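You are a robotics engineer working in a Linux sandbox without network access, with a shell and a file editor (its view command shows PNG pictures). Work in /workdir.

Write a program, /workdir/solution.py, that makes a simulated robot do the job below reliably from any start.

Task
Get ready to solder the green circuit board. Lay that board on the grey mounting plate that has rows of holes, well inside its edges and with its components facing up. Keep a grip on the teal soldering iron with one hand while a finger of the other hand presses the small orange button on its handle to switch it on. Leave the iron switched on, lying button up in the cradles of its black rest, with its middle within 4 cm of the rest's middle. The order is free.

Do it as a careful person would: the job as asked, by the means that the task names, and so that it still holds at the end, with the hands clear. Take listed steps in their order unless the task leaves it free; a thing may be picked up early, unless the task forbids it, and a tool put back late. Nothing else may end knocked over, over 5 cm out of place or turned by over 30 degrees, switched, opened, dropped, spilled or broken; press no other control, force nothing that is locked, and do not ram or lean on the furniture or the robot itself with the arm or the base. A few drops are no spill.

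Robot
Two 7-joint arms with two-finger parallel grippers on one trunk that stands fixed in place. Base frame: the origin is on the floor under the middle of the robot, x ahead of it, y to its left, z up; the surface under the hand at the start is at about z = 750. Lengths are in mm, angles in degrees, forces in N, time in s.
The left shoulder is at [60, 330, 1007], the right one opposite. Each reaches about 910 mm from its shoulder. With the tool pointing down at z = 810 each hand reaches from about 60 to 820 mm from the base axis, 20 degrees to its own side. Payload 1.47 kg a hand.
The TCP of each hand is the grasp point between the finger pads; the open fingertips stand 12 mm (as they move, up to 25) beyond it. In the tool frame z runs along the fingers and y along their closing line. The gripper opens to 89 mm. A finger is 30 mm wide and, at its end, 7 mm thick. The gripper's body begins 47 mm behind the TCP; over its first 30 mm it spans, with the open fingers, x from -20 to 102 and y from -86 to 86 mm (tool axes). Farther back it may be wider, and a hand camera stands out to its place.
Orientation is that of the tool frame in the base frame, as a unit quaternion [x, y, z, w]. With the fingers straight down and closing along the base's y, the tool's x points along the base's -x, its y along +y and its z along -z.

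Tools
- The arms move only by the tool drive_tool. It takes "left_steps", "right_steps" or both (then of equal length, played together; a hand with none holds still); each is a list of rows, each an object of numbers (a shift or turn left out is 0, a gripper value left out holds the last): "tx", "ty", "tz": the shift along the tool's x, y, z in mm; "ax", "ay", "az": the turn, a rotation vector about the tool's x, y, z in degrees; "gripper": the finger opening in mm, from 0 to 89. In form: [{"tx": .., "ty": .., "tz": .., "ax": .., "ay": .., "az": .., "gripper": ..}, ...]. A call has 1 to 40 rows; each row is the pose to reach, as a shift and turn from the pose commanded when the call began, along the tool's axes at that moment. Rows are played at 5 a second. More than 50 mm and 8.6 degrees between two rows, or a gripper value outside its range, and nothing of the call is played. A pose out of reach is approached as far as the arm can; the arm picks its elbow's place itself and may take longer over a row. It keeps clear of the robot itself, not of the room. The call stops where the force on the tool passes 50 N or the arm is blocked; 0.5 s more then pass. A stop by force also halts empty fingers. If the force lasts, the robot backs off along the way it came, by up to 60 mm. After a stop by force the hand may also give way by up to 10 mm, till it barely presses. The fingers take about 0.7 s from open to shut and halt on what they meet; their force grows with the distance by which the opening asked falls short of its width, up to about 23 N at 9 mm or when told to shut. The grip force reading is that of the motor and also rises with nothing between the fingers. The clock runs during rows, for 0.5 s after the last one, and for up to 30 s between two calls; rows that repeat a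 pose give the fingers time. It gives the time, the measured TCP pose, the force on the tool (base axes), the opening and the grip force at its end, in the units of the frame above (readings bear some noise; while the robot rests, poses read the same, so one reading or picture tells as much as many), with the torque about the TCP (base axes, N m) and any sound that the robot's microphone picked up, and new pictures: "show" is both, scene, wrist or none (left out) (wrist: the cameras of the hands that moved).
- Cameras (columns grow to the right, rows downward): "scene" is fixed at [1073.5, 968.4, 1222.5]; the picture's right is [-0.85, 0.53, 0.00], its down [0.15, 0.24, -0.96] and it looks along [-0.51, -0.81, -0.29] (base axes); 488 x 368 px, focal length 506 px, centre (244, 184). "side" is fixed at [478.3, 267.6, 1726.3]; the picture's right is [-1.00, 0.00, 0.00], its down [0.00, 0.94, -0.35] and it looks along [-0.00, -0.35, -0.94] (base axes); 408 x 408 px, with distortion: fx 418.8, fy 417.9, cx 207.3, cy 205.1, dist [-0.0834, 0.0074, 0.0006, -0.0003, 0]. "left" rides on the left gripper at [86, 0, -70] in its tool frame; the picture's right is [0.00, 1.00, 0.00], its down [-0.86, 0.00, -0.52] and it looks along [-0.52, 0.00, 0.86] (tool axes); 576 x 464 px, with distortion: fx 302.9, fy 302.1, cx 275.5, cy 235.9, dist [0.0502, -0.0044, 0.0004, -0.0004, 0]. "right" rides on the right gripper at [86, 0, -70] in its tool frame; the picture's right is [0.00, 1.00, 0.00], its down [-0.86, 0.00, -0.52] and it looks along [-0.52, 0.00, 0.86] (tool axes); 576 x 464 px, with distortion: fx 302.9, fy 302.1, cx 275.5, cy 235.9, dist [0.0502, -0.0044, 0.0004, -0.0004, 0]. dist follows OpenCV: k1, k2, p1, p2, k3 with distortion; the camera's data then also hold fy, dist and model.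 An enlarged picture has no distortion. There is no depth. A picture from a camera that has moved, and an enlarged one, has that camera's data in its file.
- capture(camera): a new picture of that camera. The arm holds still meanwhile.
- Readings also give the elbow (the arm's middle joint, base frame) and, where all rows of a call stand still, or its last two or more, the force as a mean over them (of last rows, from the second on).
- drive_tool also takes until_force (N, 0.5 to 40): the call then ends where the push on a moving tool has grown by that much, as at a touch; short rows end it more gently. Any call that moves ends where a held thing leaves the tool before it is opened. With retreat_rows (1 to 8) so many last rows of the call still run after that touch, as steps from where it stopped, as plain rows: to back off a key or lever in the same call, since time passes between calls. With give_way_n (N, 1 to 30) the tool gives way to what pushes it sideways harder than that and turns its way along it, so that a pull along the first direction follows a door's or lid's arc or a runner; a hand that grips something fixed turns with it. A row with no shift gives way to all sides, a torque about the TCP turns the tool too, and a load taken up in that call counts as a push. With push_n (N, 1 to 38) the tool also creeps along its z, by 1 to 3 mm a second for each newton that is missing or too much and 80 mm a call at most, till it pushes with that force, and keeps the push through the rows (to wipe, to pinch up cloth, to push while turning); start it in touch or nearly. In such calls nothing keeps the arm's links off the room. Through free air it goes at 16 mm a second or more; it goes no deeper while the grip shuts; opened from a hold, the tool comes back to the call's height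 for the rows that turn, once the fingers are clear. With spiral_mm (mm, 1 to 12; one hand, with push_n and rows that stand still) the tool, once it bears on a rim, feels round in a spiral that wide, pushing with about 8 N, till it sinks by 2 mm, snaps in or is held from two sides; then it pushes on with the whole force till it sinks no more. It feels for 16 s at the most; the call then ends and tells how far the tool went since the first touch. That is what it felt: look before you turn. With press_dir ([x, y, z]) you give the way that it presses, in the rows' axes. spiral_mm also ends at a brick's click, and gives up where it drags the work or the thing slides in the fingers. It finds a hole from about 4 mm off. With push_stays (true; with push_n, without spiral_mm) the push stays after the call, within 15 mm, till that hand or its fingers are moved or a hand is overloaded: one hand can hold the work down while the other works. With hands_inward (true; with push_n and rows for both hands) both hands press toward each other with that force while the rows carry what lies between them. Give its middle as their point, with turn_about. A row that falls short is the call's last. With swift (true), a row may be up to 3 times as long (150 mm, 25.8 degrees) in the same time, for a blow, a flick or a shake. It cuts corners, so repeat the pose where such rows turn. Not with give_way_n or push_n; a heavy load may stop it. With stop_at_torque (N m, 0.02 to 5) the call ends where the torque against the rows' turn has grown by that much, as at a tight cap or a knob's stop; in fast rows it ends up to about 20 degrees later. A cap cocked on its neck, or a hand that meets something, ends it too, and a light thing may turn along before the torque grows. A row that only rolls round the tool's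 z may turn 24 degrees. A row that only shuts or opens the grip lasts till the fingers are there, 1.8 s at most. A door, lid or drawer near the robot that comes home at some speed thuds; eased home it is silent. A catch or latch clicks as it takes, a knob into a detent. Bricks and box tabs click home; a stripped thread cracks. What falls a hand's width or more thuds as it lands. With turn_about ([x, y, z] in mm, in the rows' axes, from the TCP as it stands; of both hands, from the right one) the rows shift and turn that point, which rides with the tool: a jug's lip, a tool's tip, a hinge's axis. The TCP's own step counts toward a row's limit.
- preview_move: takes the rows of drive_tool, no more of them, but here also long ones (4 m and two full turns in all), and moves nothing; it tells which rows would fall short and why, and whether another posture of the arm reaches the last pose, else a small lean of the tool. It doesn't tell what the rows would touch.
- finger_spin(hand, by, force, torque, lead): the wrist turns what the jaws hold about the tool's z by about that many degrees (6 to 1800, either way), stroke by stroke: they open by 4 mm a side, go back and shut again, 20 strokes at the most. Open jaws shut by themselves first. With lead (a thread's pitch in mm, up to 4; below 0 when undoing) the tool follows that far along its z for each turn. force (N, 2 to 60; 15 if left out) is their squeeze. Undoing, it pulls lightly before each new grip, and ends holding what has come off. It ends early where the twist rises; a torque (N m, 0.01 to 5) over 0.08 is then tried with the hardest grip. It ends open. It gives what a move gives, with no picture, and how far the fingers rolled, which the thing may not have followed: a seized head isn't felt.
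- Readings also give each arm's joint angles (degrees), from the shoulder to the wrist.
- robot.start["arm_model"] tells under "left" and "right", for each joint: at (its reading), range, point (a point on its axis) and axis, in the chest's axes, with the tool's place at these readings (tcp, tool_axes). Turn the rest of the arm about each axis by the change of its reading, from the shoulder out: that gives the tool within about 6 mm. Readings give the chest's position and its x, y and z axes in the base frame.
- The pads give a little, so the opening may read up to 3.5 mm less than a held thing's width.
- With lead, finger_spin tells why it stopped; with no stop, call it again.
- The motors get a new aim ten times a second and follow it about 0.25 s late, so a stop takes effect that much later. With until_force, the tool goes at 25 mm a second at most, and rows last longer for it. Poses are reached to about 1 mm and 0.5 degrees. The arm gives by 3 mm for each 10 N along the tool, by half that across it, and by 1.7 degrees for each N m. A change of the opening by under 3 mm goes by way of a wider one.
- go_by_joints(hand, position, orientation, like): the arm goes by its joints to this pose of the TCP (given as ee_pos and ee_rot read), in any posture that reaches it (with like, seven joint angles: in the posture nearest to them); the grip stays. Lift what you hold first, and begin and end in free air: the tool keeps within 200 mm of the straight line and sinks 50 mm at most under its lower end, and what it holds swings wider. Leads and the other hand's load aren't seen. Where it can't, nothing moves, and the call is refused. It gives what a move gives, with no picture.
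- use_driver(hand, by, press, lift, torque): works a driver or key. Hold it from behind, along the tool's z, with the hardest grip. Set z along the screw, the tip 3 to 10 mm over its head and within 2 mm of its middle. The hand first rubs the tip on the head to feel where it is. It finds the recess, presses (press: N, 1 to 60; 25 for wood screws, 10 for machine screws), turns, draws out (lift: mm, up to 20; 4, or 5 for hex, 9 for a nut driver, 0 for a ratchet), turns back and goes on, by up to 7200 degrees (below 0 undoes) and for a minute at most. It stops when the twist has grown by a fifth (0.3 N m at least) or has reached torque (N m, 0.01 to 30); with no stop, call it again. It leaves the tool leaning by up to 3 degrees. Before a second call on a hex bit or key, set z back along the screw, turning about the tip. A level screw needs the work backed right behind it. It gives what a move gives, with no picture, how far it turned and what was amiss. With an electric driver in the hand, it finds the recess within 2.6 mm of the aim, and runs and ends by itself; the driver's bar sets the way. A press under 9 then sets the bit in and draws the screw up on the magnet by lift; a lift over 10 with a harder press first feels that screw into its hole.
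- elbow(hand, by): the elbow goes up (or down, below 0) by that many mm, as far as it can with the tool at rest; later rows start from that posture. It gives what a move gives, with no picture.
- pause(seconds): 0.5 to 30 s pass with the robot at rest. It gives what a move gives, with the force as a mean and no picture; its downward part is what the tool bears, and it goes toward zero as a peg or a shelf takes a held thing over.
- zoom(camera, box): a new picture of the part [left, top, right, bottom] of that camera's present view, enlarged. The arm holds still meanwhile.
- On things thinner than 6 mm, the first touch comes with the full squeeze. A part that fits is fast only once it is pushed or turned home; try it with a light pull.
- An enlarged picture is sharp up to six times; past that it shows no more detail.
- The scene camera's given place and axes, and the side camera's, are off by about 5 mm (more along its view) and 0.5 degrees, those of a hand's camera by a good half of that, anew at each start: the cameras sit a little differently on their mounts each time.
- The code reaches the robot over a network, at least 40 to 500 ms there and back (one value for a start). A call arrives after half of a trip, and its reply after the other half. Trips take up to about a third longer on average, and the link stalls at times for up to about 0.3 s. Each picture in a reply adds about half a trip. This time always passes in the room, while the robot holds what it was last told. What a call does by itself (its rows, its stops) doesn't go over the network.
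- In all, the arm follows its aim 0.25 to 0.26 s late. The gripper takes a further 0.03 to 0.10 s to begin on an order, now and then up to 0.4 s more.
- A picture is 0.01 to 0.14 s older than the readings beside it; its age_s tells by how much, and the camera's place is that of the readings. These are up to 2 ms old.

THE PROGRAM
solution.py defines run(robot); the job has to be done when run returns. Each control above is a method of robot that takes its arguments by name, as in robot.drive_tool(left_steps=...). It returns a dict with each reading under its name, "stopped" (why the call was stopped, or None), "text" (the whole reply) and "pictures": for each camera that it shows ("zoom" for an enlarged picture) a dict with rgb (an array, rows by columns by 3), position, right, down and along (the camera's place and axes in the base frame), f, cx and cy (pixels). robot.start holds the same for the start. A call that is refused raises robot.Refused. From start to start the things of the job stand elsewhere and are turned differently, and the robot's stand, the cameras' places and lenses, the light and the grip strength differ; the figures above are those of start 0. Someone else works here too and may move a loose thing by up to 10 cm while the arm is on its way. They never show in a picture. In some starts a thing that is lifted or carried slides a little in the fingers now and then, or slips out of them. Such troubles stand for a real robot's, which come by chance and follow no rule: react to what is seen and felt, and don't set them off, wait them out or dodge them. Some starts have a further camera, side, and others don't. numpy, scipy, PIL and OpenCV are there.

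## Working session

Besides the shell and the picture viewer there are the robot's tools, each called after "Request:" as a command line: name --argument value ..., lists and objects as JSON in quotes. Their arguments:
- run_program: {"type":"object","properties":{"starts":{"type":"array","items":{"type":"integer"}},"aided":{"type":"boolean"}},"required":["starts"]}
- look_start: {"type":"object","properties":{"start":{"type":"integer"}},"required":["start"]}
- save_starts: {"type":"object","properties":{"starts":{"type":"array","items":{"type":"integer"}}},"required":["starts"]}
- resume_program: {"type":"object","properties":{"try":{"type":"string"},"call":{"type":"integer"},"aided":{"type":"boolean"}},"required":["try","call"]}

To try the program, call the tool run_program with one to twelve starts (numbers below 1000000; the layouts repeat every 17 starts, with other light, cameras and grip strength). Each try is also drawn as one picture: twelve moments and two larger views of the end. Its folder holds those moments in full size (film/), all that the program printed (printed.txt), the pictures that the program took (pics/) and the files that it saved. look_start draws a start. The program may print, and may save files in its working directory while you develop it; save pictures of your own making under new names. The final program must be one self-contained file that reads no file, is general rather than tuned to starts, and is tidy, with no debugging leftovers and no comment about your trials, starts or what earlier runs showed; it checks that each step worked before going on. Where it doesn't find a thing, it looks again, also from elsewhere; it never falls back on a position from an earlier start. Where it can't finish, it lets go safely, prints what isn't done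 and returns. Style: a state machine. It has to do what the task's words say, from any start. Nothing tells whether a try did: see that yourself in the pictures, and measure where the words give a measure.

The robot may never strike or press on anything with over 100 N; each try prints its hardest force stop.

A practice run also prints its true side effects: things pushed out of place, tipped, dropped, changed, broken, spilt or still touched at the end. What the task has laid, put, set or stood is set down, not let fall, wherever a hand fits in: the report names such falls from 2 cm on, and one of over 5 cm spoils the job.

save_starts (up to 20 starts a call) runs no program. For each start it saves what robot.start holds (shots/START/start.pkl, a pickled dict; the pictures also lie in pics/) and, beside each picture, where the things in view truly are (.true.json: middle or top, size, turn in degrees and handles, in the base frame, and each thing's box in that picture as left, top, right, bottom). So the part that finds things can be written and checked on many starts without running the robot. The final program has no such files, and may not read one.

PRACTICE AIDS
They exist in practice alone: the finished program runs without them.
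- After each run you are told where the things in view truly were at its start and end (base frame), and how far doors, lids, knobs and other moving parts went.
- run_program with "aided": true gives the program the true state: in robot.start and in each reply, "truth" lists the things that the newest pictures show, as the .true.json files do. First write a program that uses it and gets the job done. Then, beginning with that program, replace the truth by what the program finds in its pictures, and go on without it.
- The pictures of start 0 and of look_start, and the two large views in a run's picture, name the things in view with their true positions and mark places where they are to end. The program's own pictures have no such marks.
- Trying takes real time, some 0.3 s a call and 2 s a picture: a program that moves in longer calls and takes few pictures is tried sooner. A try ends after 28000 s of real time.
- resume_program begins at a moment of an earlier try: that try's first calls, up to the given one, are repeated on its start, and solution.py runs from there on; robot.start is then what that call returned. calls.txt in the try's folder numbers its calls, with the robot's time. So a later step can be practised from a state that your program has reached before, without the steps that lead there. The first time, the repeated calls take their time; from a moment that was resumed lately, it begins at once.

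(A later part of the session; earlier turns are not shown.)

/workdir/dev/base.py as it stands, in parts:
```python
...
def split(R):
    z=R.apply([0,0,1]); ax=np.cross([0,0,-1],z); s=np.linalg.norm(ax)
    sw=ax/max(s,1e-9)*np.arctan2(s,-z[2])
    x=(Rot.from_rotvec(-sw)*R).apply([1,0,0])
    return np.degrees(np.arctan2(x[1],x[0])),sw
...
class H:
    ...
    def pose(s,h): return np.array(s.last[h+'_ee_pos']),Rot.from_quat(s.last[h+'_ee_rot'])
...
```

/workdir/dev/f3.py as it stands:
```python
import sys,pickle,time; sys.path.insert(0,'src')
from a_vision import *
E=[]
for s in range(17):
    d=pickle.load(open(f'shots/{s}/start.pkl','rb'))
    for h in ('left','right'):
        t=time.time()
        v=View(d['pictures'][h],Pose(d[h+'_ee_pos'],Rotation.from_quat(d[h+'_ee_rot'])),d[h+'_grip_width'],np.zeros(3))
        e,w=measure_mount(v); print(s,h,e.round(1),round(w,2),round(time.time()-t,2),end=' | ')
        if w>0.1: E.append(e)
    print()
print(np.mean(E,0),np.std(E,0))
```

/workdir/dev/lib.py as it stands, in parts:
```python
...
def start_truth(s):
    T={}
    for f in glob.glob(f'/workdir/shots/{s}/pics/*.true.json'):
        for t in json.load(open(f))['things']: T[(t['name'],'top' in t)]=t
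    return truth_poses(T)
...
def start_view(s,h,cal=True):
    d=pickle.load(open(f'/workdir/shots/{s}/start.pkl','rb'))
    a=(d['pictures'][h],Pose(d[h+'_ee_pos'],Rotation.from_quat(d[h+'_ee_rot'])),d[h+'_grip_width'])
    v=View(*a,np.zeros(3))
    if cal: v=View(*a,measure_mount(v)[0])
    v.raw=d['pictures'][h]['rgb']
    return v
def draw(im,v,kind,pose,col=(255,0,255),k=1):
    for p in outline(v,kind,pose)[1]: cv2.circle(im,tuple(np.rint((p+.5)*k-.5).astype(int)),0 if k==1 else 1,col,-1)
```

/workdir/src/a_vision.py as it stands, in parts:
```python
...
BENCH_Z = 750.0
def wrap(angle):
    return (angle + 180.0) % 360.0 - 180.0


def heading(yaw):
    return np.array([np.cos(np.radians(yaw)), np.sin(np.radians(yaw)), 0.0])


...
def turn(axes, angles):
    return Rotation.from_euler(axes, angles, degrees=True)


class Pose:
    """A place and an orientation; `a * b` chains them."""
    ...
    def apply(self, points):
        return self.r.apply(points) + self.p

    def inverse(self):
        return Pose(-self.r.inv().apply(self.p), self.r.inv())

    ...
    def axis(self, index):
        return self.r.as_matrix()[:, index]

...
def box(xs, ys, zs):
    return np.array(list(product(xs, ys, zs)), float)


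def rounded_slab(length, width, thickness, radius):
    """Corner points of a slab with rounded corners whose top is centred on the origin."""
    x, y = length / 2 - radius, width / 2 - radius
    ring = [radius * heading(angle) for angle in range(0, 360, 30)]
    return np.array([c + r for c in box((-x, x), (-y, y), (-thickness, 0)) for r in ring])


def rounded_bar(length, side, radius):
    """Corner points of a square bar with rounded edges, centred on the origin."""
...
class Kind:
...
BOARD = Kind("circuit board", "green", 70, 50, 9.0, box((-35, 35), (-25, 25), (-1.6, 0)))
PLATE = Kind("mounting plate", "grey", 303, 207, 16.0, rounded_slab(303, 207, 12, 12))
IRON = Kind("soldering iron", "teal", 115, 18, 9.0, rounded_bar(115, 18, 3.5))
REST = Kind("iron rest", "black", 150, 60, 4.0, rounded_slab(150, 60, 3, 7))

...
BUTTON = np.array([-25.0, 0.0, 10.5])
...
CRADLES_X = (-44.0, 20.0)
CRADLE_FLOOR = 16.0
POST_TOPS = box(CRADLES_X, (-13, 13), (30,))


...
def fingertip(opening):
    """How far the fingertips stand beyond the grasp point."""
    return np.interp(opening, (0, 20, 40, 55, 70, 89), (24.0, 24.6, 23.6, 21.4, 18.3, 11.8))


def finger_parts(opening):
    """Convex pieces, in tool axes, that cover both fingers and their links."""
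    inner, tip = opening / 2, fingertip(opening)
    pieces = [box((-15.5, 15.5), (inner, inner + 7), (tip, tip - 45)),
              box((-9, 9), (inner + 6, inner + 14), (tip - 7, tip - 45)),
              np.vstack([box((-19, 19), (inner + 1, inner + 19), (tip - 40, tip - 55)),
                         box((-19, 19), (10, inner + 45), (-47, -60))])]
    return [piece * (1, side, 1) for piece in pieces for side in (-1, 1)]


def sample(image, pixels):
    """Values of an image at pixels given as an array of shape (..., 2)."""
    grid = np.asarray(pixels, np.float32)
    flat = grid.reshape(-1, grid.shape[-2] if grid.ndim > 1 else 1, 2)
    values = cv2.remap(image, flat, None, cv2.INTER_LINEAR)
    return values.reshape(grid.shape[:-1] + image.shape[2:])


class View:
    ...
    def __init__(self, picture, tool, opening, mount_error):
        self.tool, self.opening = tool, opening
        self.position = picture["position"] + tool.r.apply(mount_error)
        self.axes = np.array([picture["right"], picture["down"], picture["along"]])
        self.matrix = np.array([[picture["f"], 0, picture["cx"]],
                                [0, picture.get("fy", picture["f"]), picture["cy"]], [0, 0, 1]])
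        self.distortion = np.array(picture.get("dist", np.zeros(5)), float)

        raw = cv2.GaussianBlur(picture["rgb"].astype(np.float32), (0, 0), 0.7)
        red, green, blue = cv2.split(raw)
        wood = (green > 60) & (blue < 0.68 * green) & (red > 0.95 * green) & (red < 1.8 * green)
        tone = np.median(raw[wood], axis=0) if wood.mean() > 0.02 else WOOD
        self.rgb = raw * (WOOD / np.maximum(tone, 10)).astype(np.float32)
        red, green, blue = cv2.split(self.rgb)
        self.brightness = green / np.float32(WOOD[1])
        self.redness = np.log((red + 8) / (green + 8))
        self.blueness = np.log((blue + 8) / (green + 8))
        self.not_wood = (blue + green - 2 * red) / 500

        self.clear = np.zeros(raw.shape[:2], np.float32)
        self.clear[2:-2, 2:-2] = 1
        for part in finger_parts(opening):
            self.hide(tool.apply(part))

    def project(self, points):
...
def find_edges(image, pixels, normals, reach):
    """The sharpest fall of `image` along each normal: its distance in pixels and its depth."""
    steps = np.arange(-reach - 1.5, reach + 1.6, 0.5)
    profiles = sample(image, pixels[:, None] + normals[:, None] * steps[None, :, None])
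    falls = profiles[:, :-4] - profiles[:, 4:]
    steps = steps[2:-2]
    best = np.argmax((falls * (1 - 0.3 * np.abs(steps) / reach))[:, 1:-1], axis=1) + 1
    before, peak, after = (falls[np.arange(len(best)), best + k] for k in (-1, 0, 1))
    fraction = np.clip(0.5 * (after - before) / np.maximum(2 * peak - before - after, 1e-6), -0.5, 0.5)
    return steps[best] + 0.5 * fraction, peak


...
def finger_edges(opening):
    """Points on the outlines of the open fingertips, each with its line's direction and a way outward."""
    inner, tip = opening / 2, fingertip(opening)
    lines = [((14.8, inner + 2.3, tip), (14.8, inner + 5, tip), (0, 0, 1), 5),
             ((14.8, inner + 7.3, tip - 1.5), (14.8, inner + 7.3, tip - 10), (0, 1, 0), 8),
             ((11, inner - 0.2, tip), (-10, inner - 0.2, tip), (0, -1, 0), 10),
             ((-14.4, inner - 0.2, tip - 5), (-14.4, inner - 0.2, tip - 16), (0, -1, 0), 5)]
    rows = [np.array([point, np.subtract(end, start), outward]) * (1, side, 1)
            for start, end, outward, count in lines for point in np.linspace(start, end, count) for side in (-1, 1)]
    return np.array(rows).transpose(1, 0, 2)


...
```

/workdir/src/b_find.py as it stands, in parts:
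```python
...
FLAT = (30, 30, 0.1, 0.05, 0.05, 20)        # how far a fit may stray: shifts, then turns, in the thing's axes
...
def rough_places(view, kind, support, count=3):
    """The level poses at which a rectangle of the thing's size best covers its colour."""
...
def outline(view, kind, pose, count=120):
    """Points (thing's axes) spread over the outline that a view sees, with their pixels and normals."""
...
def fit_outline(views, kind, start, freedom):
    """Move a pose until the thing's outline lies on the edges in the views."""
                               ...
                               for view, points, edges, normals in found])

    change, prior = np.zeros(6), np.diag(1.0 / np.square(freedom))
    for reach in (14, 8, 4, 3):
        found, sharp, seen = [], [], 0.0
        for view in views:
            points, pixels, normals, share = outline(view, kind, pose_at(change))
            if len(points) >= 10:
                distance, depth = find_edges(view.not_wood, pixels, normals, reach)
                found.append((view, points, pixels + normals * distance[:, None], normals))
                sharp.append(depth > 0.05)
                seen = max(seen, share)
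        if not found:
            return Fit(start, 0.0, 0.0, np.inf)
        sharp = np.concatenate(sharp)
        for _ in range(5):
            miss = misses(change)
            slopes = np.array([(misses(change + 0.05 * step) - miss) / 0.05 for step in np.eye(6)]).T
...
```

View /workdir/dev/v.png

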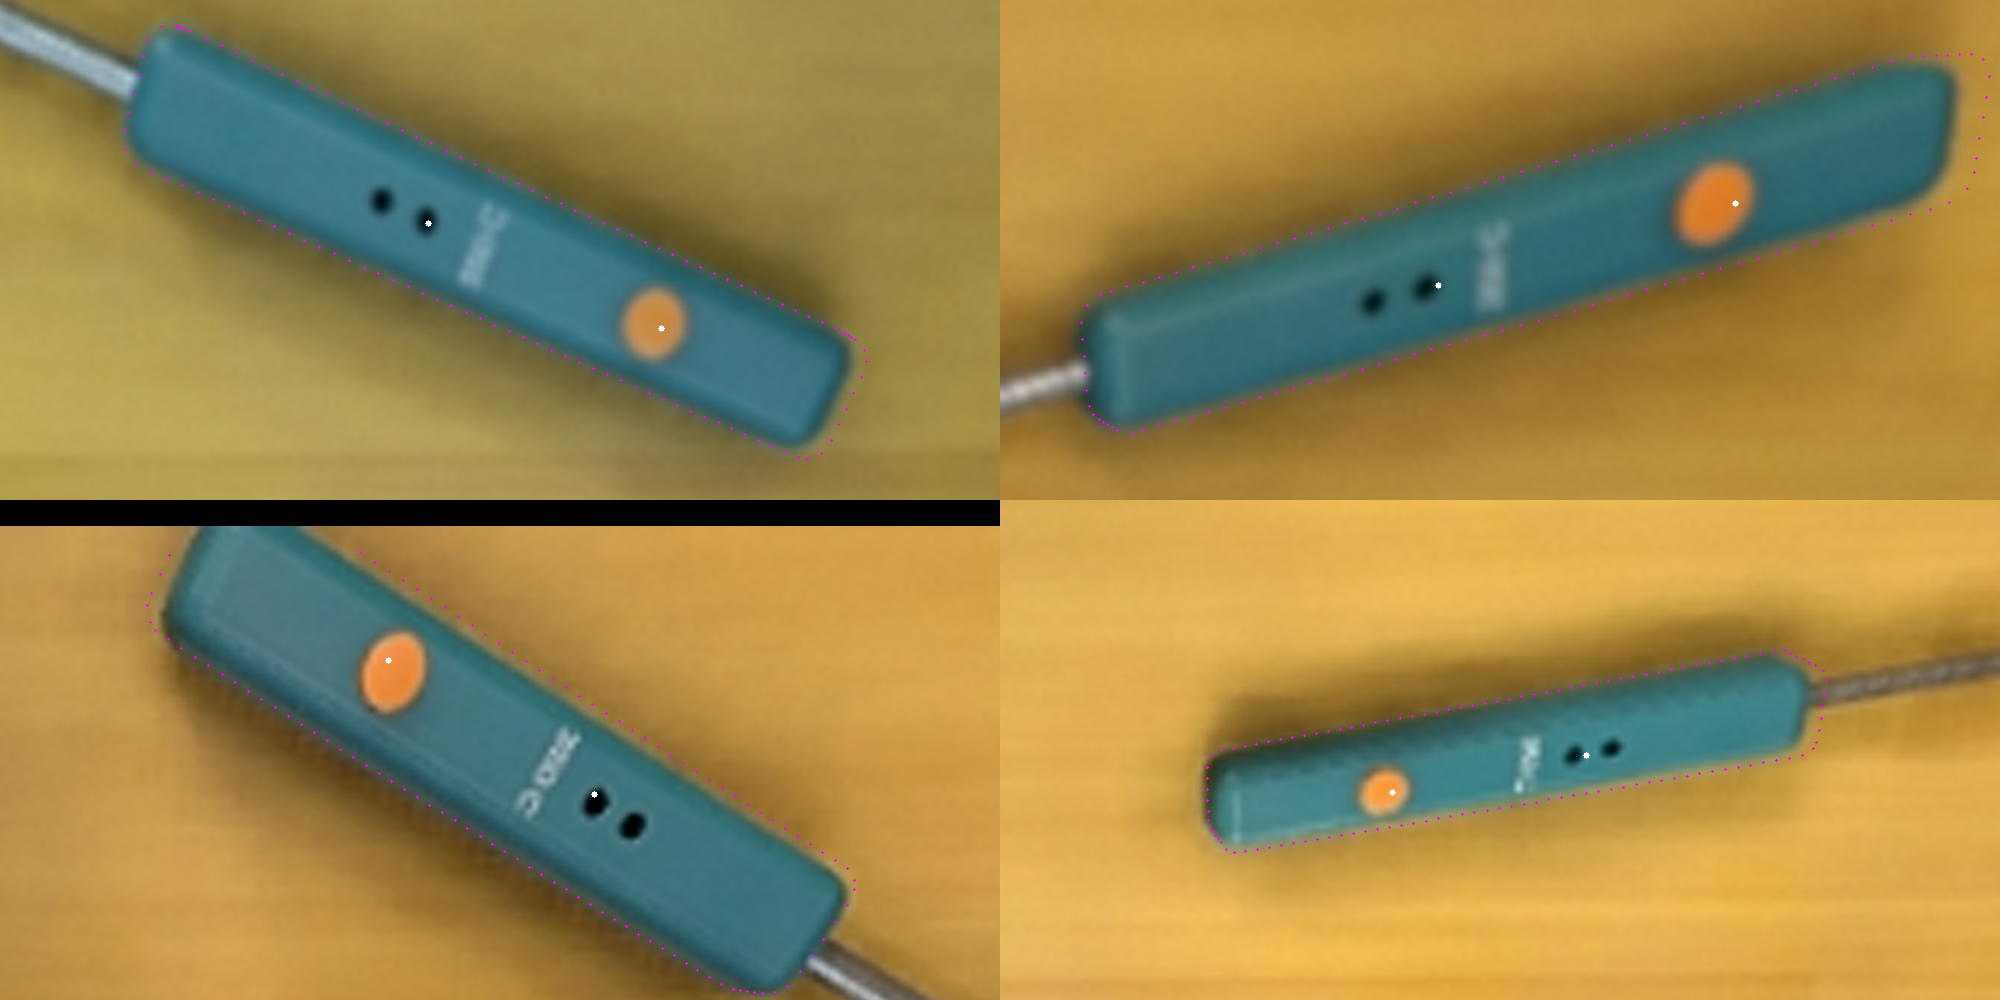

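```bash
cd /workdir; sed -i 's/    inner, tip = opening \/ 2, fingertip(opening)\n    lines/X/' src/a_vision.py; python3 - <<'E'
s=open('src/a_vision.py').read()
i=s.index("    inner, tip = opening / 2, fingertip(opening)\n    lines"); j=s.index("    rows = [np.array([point")
s=s[:i]+'''    inner, tip = opening / 2 + 0.6, fingertip(opening)
    lines = [((14.8, inner + 2.5, tip), (14.8, inner + 5.2, tip), (0, 0, 1), 5),
             ((14.8, inner + 7.6, tip - 1.5), (14.8, inner + 7.6, tip - 10), (0, 1, 0), 8),
             ((11, inner, tip), (-10, inner, tip), (0, -1, 0), 10),
             ((-14.4, inner, tip - 5), (-14.4, inner, tip - 16), (0, -1, 0), 5)]
'''+s[j:]
open('src/a_vision.py','w').write(s)
E
python3 dev/f3.py | tail -4
cat > dev/t5.py <<'E'
exec(open('dev/lib.py').read())
VS=[(start_view(s,h),start_truth(s)) for s in range(17) for h in ('left','right')]
def ev(k,k0):
    A=[]
    for v,T in VS:
        if outline(v,k,T[k0])[3]<.9: continue
        g=fit_outline([v],k,T[k0],(30,30,12,.1,.1,20)); f=fit_outline([v],k,T[k0],FLAT)
        e=(T[k0].inverse()*f.pose).p
        # signed mean edge miss, split in ends and sides
        pts,px,n,_=outline(v,k,f.pose); d,dep=find_edges(v.not_wood,px,n,4)
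        mm=np.linalg.norm(f.pose.p-v.position)/303
        end=np.abs(pts[:,0])>k.length/2-2.5
        A.append((*e[:2],g.pose.p[2]-T[k0].p[2],f.match,np.median(d[end]),np.median(d[~end]),mm))
    A=np.array(A); print(k.name,len(A),A.mean(0).round(2),A.std(0).round(2))
ev(BOARD,BOARD); ev(REST,REST); ev(PLATE,PLATE)
for L,W,r in ((115,18,3.5),(112,18,3.5),(114,18,5),(113,18,4.5),(112,18,4.5),(112,17.5,4.5)):
    ev(Kind(str((L,W,r)),'teal',L,W,9,rounded_bar(L,W,r)),IRON)
E
python3 dev/t5.py
```

```text
14 left [ 3.2 -0.7 -1.4] 0.04 0.07 | 14 right [ 0.5 -1.4 -0.5] 0.28 0.06 | 
15 left [-0.3  1.5 -1.2] 0.29 0.06 | 15 right [-5.9  3.1  6.1] 0.26 0.06 | 
16 left [ 1.1 -4.2 -0.4] 0.31 0.06 | 16 right [-2.4  1.9  4.5] 0.36 0.06 | 
[-0.05843885  0.4543856   0.38316919] [2.45714875 1.77430745 3.08725035]
circuit board 20 [ 0.49  0.38 -2.87  0.99 -0.21 -0.13  1.32] [1.26 0.77 1.48 0.04 0.09 0.08 0.19]
iron rest 21 [-1.42 -0.19 -3.82  1.   -0.28 -0.27  1.52] [1.42 1.25 1.88 0.01 0.21 0.11 0.27]
mounting plate 0 nan nan
(115, 18, 3.5) 19 [  0.08   0.24 -11.53   0.92  -0.86  -0.48   1.38] [1.31 1.41 2.84 0.05 0.35 0.19 0.15]
(112, 18, 3.5) 19 [-0.01  0.28 -6.79  0.98 -0.06 -0.46  1.38] [1.45 1.43 4.31 0.04 0.18 0.16 0.15]
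(114, 18, 5) 19 [ 0.03  0.3  -3.58  0.99 -0.17 -0.18  1.38] [1.34 1.48 2.49 0.01 0.13 0.11 0.15]
(113, 18, 4.5) 19 [-0.01  0.31 -3.8   0.99 -0.06 -0.26  1.38] [1.37 1.46 3.16 0.01 0.17 0.12 0.15]
(112, 18, 4.5) 19 [-0.03  0.3  -2.3   0.99  0.18 -0.26  1.38] [1.45 1.47 3.89 0.01 0.23 0.12 0.15]
(112, 17.5, 4.5) 19 [-0.    0.31  1.42  0.98  0.24 -0.05  1.38] [1.54 1.49 2.87 0.02 0.15 0.13 0.15]/workdir/dev/t5.py:14: RuntimeWarning: Mean of empty slice.
  A=np.array(A); print(k.name,len(A),A.mean(0).round(2),A.std(0).round(2))
numpy/_core/_methods.py:144: RuntimeWarning: invalid value encountered in scalar divide
  ret = ret.dtype.type(ret / rcount)
numpy/_core/_methods.py:222: RuntimeWarning: Degrees of freedom <= 0 for slice
  ret = _var(a, axis=axis, dtype=dtype, out=out, ddof=ddof,
numpy/_core/_methods.py:180: RuntimeWarning: invalid value encountered in divide
  arrmean = um.true_divide(arrmean, div, out=arrmean,
numpy/_core/_methods.py:214: RuntimeWarning: invalid value encountered in scalar divide
  ret = ret.dtype.type(ret / rcount)
```

```bash
cd /workdir; sed -i 's/IRON = Kind("soldering iron", "teal", 115, 18, 9.0, rounded_bar(115, 18, 3.5))/IRON = Kind("soldering iron", "teal", 114, 18, 9.0, rounded_bar(114, 18, 5))/; s/rounded_slab(150, 60, 3, 7)/rounded_slab(150, 60, 4, 7)/; s/return steps\[best\] + 0.5 \* fraction, peak/return steps[best] + 0.5 * fraction, peak/' src/a_vision.py
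sed -i 's/found.append((view, points, pixels + normals \* distance\[:, None\], normals))/found.append((view, points, pixels + normals * (distance[:, None] + EDGE_BIAS), normals))/; s/^IN_HAND = .*/&\nEDGE_BIAS = 0.2                             # pixels by which blur moves a dark thing'"'"'s edge inward/' src/b_find.py
cat > dev/t4.py <<'E'
exec(open('dev/lib.py').read())
ims=[]
for s,h in ((0,'left'),(10,'right'),(8,'left'),(7,'left')):
    v=start_view(s,h); T=start_truth(s)
    k=3; im=cv2.resize(v.raw,None,fx=k,fy=k,interpolation=cv2.INTER_CUBIC); draw(im,v,PLATE,T[PLATE],k=k)
    c=(v.project(T[PLATE].p)*k).astype(int); im=cv2.copyMakeBorder(im,600,600,600,600,0); ims.append(im[c[1]+350:c[1]+850,c[0]+100:c[0]+1100])
cv2.imwrite('dev/v.png',np.vstack([np.hstack(ims[i:i+2]) for i in range(0,len(ims),2)])[::,::,::-1])
E
python3 dev/t4.py
```

```text
(no output)
```

View /workdir/dev/v.png

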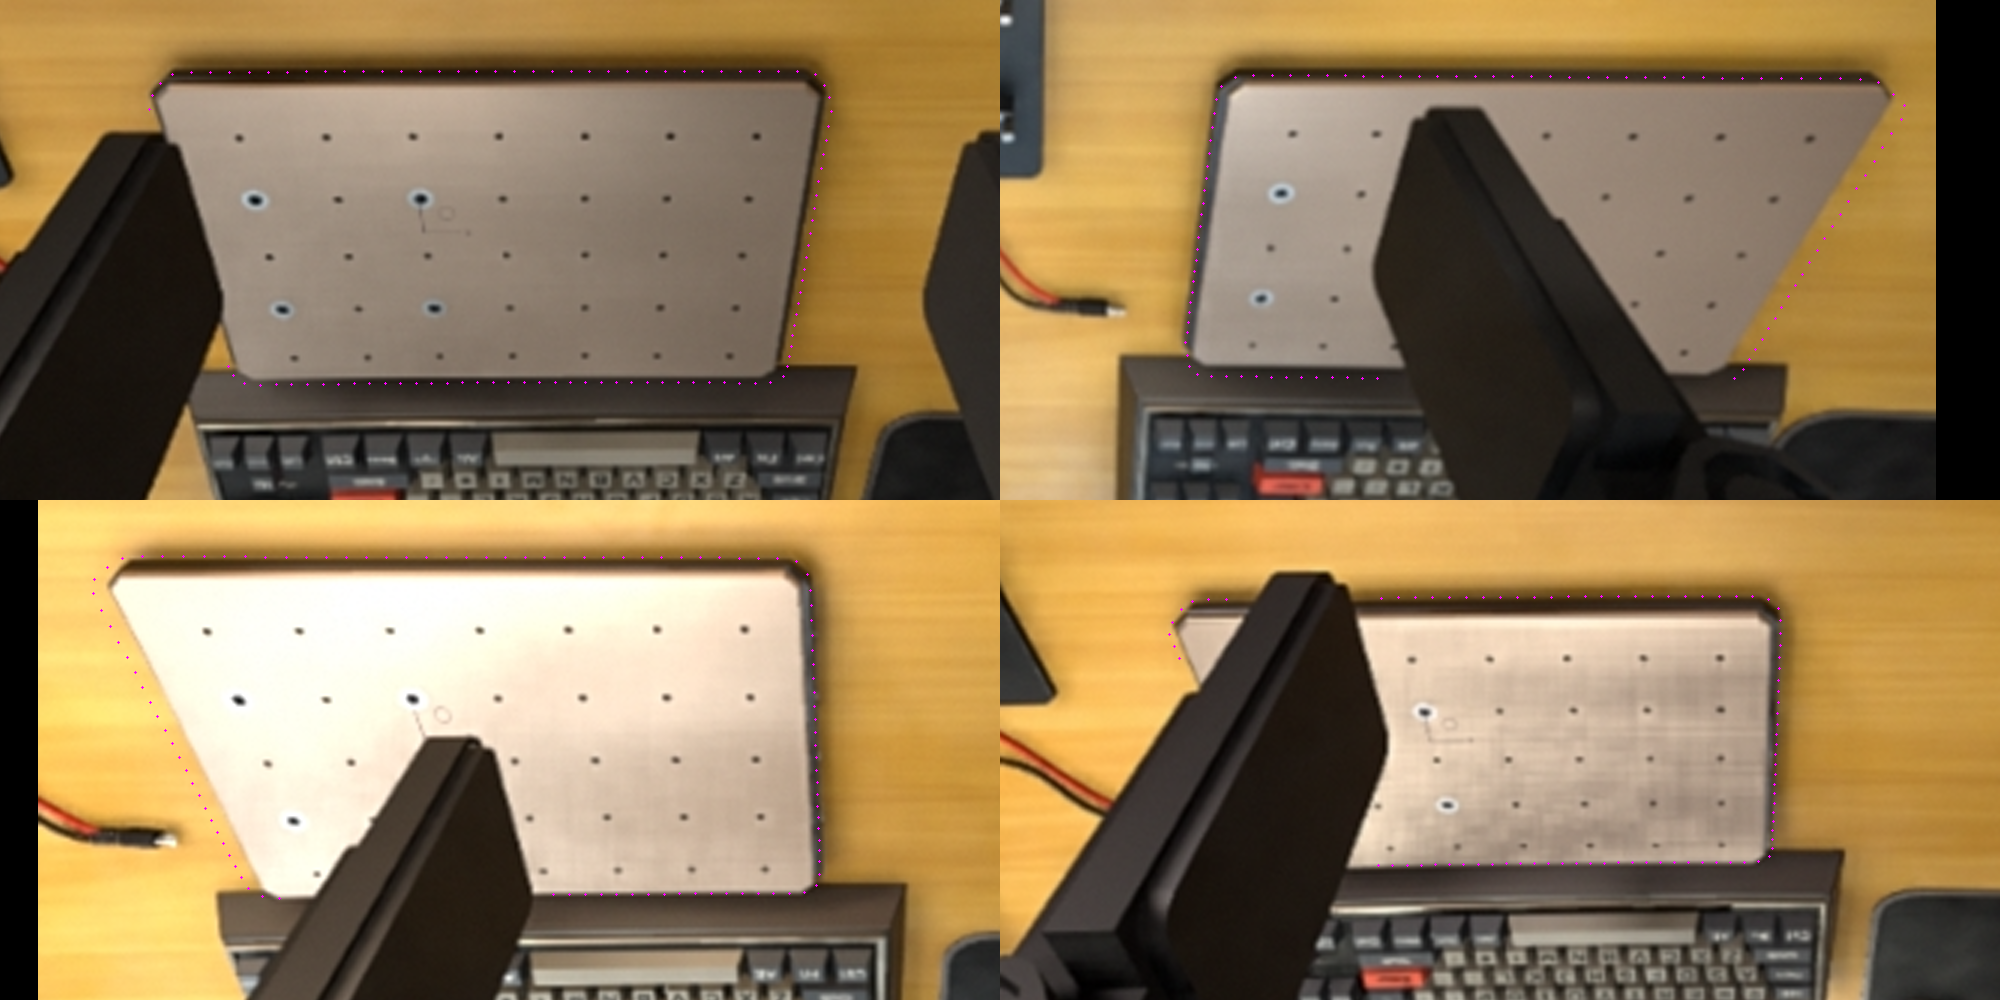

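```bash
cd /workdir; cat > dev/t6.py <<'E'
exec(open('dev/lib.py').read())
VS=[(start_view(s,h),start_truth(s)) for s in range(17) for h in ('left','right')]
xs=np.arange(-170,170.1,1.);ys=np.arange(-120,120.1,1.)
G=np.stack(np.meshgrid(xs,ys,[0],indexing='xy'),-1)[:,:,0]
acc=0;n=0
for v,T in VS:
    px=v.project(T[PLATE].apply(G.reshape(-1,3)).reshape(G.shape)); c=sample(v.clear,px)
    b=sample(np.ascontiguousarray(v.rgb[...,2]),px); acc=acc+b*c; n=n+c
m=acc/n
cv2.imwrite('dev/v.png',cv2.resize(np.clip(m*1.5,0,255).astype(np.uint8),None,fx=3,fy=3))
p=m[60:180].mean(0); g=np.gradient(p); print(xs[g.argmax()],xs[g.argmin()])
p=m[:,60:280].mean(1); g=np.gradient(p); print(ys[g.argmax()],ys[g.argmin()])
d=cv2.GaussianBlur(m,(0,0),5)-cv2.GaussianBlur(m,(0,0),1); k=(d==cv2.dilate(d,np.ones((21,21))))&(d>4)&(abs(G[...,0])<135)&(abs(G[...,1])<88)
print(G[k][:,:2].astype(int).tolist())
E
python3 dev/t6.py
```

```text
-146.0 149.0
-105.0 100.0
[[-120, -75], [-81, -75], [-42, -75], [-2, -75], [37, -75], [76, -75], [116, -75], [-120, -36], [-2, -36], [-81, -35], [-42, -35], [37, -35], [76, -35], [115, -35], [-3, 3], [-120, 4], [-81, 4], [-42, 4], [37, 4], [76, 4], [116, 4], [-120, 43], [-81, 43], [-42, 43], [37, 43], [76, 43], [-2, 44], [115, 44], [-120, 81], [-81, 82], [-42, 82], [-2, 82], [76, 82], [115, 82], [37, 83]]
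```

View /workdir/dev/v.png

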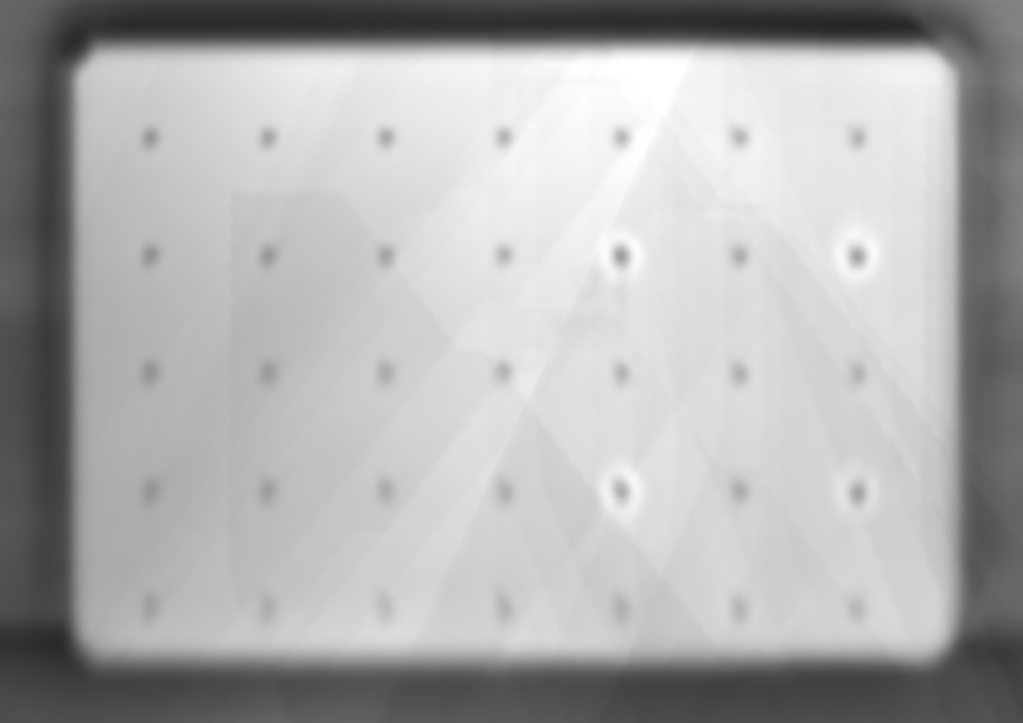

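```bash
cd /workdir; python3 - <<'E'
s=open('src/a_vision.py').read()
s=s.replace('PLATE = Kind("mounting plate", "grey", 303, 207, 16.0, rounded_slab(303, 207, 12, 12))','PLATE = Kind("mounting plate", "grey", 295, 205, 16.0, rounded_slab(295, 205, 0, 12))')
s=s.replace('''POST_TOPS = box(CRADLES_X, (-13, 13), (30,))
''','''CRADLE_EDGES = np.vstack([box(CRADLES_X, (-13, 13), (30,)), box(CRADLES_X, (-6, 0, 6), (CRADLE_FLOOR,))])

HOLES = box(39.3 * np.arange(-3, 4), 39.3 * np.arange(-2, 3), (0,))
''')
s=s.replace('''        self.not_wood = (blue + green - 2 * red) / 500
''','''        self.not_wood = (blue + green - 2 * red) / 500
        self.paleness = blue / 300
''')
open('src/a_vision.py','w').write(s)
s=open('src/b_find.py').read()
s=s.replace('''                distance, depth = find_edges(view.not_wood, pixels, normals, reach)
''','''                image = view.paleness if kind is PLATE else view.not_wood
                distance, depth = find_edges(image, pixels, normals, reach)
''')
s+='''

def disc(radius, rings=3):
    """Points that fill a level disc."""
    return np.array([radius * (ring + 1) / rings * heading(angle + 15 * ring)
                     for ring in range(rings) for angle in range(0, 360, 30)])


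def read(view, image, points):
    """Values of one of a view's images at those of the points that the view sees."""
    pixels = view.project(points)
    return sample(np.float32(image), pixels)[sample(view.clear, pixels) > 0.99]


def button_contrast(view, iron):
    """How much redder the button's place is than the handle beside it; 0 where the view can't tell."""
    toward = view.position - iron.apply(BUTTON)
    on = read(view, view.redness, iron.apply(BUTTON + disc(2.5)))
    off = read(view, view.redness, iron.apply(box((-36, -34, -16, -14), (-2, 0, 2), (9,))))
    if toward @ iron.axis(2) < 0.3 * np.linalg.norm(toward) or len(on) < 18 or len(off) < 3:
        return 0.0
    return np.median(on) - np.median(off)


def cradle_contrast(view, rest):
    """How much the bright edges of the cradles stand out at the places where they should be."""
    detail = view.paleness - cv2.morphologyEx(view.paleness, cv2.MORPH_OPEN, np.ones((15, 15), np.uint8))
    values = read(view, cv2.dilate(detail, np.ones((3, 3), np.uint8)), rest.apply(CRADLE_EDGES))
    return np.sum(np.minimum(values, 0.25)) / len(CRADLE_EDGES)


def hole_share(view, plate):
    """The share of the places in the plate's grid near which there is a dark dot."""
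    darker = cv2.morphologyEx(view.brightness, cv2.MORPH_BLACKHAT, np.ones((9, 9), np.uint8))
    near = [read(view, darker, plate.apply(hole + disc(10, 6))) for hole in HOLES]
    return np.mean([values.max() > 0.1 for values in near if len(values) > 60] or [0.0])
'''
open('src/b_find.py','w').write(s)
E
cat > dev/t2.py <<'E'
exec(open('dev/lib.py').read())
H=Pose((0,0,0),turn('z',180))
for s in range(17):
    T=start_truth(s)
    for h in ('left','right'):
        v=start_view(s,h); line=f'{s}{h[0]} '
        for k in (IRON,REST,PLATE):
            line+=' | '+k.name.split()[-1]
            for p in rough_places(v,k,BENCH_Z):
                f=fit_outline([v],k,p,FLAT)
                e=f.pose.p-T[k].p
                q=f.pose if abs(wrap(f.pose.yaw-T[k].yaw))<90 else f.pose*H
                fn={IRON:button_contrast,REST:cradle_contrast,PLATE:hole_share}[k]
                x=f' [{fn(v,q):.2f} {fn(v,q*H):.2f}]'
                if np.linalg.norm(e)<20:
                    line+=f' ({e[0]:.1f},{e[1]:.1f},{wrap(2*(f.pose.yaw-T[k].yaw))/2:.1f}) m{f.match:.2f} s{f.seen:.1f} {f.spread:.1f}'+x
                elif f.match>.55: line+=f' FALSE m{f.match:.2f} s{f.seen:.1f} {f.spread:.1f}'+x
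        print(line)
E
time python3 dev/t2.py
```

```text
0l  | iron | rest (-1.5,-1.3,0.1) m1.00 s0.9 0.7 [0.22 0.04] | plate (-3.6,-2.4,0.1) m0.97 s0.8 0.9 [1.00 1.00]
0r  | iron (-2.2,-1.6,0.4) m1.00 s1.0 0.4 [0.94 0.00] | rest (-2.8,-1.7,0.0) m1.00 s1.0 0.6 [0.25 0.01] | plate (-7.1,-3.1,0.8) m0.98 s0.5 1.3 [1.00 1.00]
1l  | iron (-1.8,-1.4,-0.2) m1.00 s1.0 0.5 [0.70 0.01] | rest FALSE m0.60 s0.7 1.1 [0.00 0.00] | plate (-1.9,-2.1,-0.5) m0.98 s0.9 0.8 [1.00 1.00]
1r  | iron (-3.1,-0.8,0.9) m0.98 s0.7 0.7 [0.00 0.01] | rest (-0.1,-0.2,0.2) m1.00 s1.0 0.6 [0.25 0.02] | plate (-4.9,-0.4,0.2) m1.00 s0.6 0.9 [1.00 1.00]
2l  | iron (-1.9,-0.2,-0.3) m1.00 s1.0 0.5 [1.06 0.01] | rest (-2.7,-0.1,-0.2) m1.00 s0.8 0.9 [0.20 0.05] | plate (-3.6,-1.7,-0.2) m0.96 s0.8 1.0 [1.00 1.00] FALSE m0.57 s1.0 2.2 [0.94 0.94]
2r  | iron (-0.8,-0.3,-0.3) m0.98 s1.0 0.4 [1.25 0.01] | rest (-1.4,-1.0,-0.3) m1.00 s1.0 0.6 [0.25 0.02] | plate (-3.6,-3.2,0.4) m0.88 s0.8 0.9 [1.00 1.00]
3l  | iron | rest | plate (-4.4,-0.7,-0.3) m0.79 s0.8 0.9 [1.00 1.00]
3r  | iron (-0.6,1.3,-0.1) m1.00 s1.0 0.6 [0.91 0.02] | rest (-1.0,-0.0,-0.2) m1.00 s1.0 0.8 [0.25 0.04] | plate (-2.2,-1.1,-0.1) m0.99 s0.8 1.1 [1.00 1.00]
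4l  | iron (-2.2,2.1,-0.2) m0.98 s1.0 0.6 [0.86 0.01] | rest (-2.8,2.6,0.2) m1.00 s1.0 0.8 [0.25 0.07] | plate (-5.2,-0.2,-0.1) m1.00 s0.7 1.1 [1.00 1.00]
4r  | iron (-3.0,0.2,-0.3) m1.00 s1.0 0.7 [1.06 0.02] | rest (-2.9,-0.3,-0.1) m1.00 s1.0 0.8 [0.25 0.04] | plate (-7.4,-2.5,0.2) m0.97 s0.7 1.1 [1.00 1.00]
5l  | iron (-3.3,0.3,-0.0) m0.98 s1.0 0.7 [0.55 0.02] | rest FALSE m0.75 s0.8 1.3 [0.00 0.04] FALSE m0.58 s0.6 2.0 [0.01 0.02] | plate
5r  | iron (0.2,-0.8,-0.1) m0.99 s1.0 0.6 [1.04 0.02] | rest (0.8,-0.9,-0.2) m1.00 s1.0 0.6 [0.25 0.02] | plate (-1.8,-1.8,0.1) m0.89 s0.8 0.9 [1.00 1.00]
6l  | iron (-0.4,0.9,0.4) m0.98 s1.0 0.7 [0.88 0.01] | rest (0.0,1.0,-0.1) m1.00 s1.0 0.8 [0.24 0.05] | plate (-1.5,0.1,-0.1) m1.00 s0.8 1.0 [1.00 1.00]
6r  | iron (-2.2,-0.4,0.5) m0.98 s1.0 0.6 [1.06 0.02] FALSE m0.60 s0.7 0.9 [0.00 0.00] | rest (-1.7,-0.3,-0.1) m1.00 s1.0 0.7 [0.25 0.02] | plate (-4.0,-2.0,-0.5) m1.00 s0.3 2.0 [1.00 1.00]
7l  | iron (0.8,-0.7,0.1) m0.98 s1.0 0.6 [1.00 0.01] | rest | plate (0.7,-0.2,0.3) m0.99 s0.7 1.3 [1.00 1.00]
7r  | iron (-1.5,-0.5,0.2) m1.00 s1.0 0.5 [1.05 0.01] | rest (0.1,0.2,0.1) m1.00 s1.0 0.7 [0.25 0.04] | plate (-3.8,-0.6,1.0) m0.98 s0.7 1.1 [1.00 1.00]
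8l  | iron (2.1,0.8,-0.2) m1.00 s0.6 0.7 [0.00 0.02] | rest | plate (-0.1,4.0,0.0) m0.79 s0.9 0.9 [1.00 1.00]
8r  | iron (-0.1,-1.5,-0.1) m1.00 s0.7 0.6 [1.18 0.01] | rest (0.2,-0.4,0.1) m1.00 s1.0 0.6 [0.25 0.01] | plate (-2.8,-0.9,0.6) m0.95 s0.9 0.9 [1.00 1.00]
9l  | iron | rest (-3.2,2.7,-0.2) m1.00 s1.0 0.8 [0.23 0.04] | plate (-4.8,-0.2,-0.2) m0.99 s0.8 0.9 [1.00 1.00]
9r  | iron (0.3,0.4,-0.4) m0.97 s0.7 0.5 [0.00 -0.00] | rest (0.3,-0.6,-0.1) m0.99 s0.9 0.6 [0.22 0.02] | plate FALSE m0.63 s0.4 2.4 [0.12 0.12]
10l  | iron (-0.7,-1.7,0.3) m1.00 s1.0 0.5 [1.06 0.01] | rest | plate (-1.1,-2.4,-0.2) m1.00 s0.7 1.2 [1.00 1.00]
10r  | iron (-2.9,-0.8,0.1) m0.98 s0.8 0.5 [1.22 0.02] | rest (-4.0,-0.6,0.0) m1.00 s1.0 0.7 [0.25 0.03] | plate (-7.2,-2.4,-0.1) m0.77 s0.8 1.1 [1.00 1.00]
11l  | iron (-1.1,-1.6,-0.0) m0.97 s1.0 0.5 [0.61 0.02] | rest | plate (-2.5,-2.6,0.0) m0.99 s0.8 1.0 [1.00 1.00]
11r  | iron (-0.7,-2.9,0.0) m0.99 s1.0 0.5 [1.13 0.02] | rest (-0.3,-1.9,-0.1) m1.00 s1.0 0.7 [0.25 0.03] | plate (-3.3,-3.4,0.7) m0.84 s0.8 1.2 [1.00 1.00]
12l  | iron (-2.2,1.1,-0.5) m1.00 s0.8 0.8 [1.14 0.01] | rest (-1.7,-0.2,-0.4) m1.00 s0.9 0.9 [0.24 0.05] | plate FALSE m0.57 s1.0 1.5 [0.94 0.94]
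12r  | iron (-0.7,-0.6,0.2) m0.93 s0.3 1.4 [0.00 -0.01] | rest (-0.1,-0.6,-0.0) m1.00 s1.0 0.5 [0.25 0.01] FALSE m0.61 s0.5 8.6 [0.02 0.04] | plate FALSE m0.64 s0.2 30.1 [1.00 1.00]
13l  | iron (0.0,0.5,0.2) m0.98 s1.0 0.7 [0.69 0.01] | rest (0.2,0.9,-0.1) m1.00 s0.8 0.9 [0.25 0.07] | plate (-1.1,0.2,0.1) m1.00 s0.8 1.1 [1.00 1.00]
13r  | iron (0.4,-0.7,0.1) m0.99 s1.0 0.7 [1.07 0.01] | rest (0.2,-0.8,-0.2) m1.00 s1.0 0.7 [0.25 0.03] | plate (-2.2,-2.0,0.1) m0.94 s0.8 0.9 [1.00 1.00]
14l  | iron | rest | plate (-1.9,-0.2,-0.0) m0.82 s0.8 0.8 [1.00 1.00]
14r  | iron (-0.6,-0.9,0.3) m1.00 s0.9 0.5 [0.99 0.01] | rest (-1.1,-1.2,-0.1) m1.00 s1.0 0.6 [0.25 0.01] | plate (-4.0,-2.3,0.1) m0.83 s0.8 0.9 [1.00 1.00]
15l  | iron | rest | plate (-3.8,-1.8,0.2) m1.00 s0.6 0.9 [1.00 1.00]
15r  | iron (-1.9,0.3,0.2) m1.00 s1.0 0.5 [1.26 0.01] | rest (-3.6,-0.3,-0.2) m1.00 s1.0 0.7 [0.25 0.03] | plate (-5.4,-2.0,-0.2) m0.83 s0.7 0.9 [1.00 1.00]
16l  | iron | rest (-2.2,0.5,-0.1) m1.00 s0.9 0.8 [0.22 0.08] | plate (-2.7,-1.1,0.0) m1.00 s0.7 1.1 [1.00 1.00]
16r  | iron (1.4,-0.3,-0.2) m1.00 s0.6 0.6 [0.00 0.00] | rest (1.4,-0.4,0.0) m1.00 s1.0 0.5 [0.25 0.02] FALSE m0.56 s0.5 30.0 [0.05 0.03] | plate
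real	0m19.126s
user	0m18.994s
sys	0m0.405s
```

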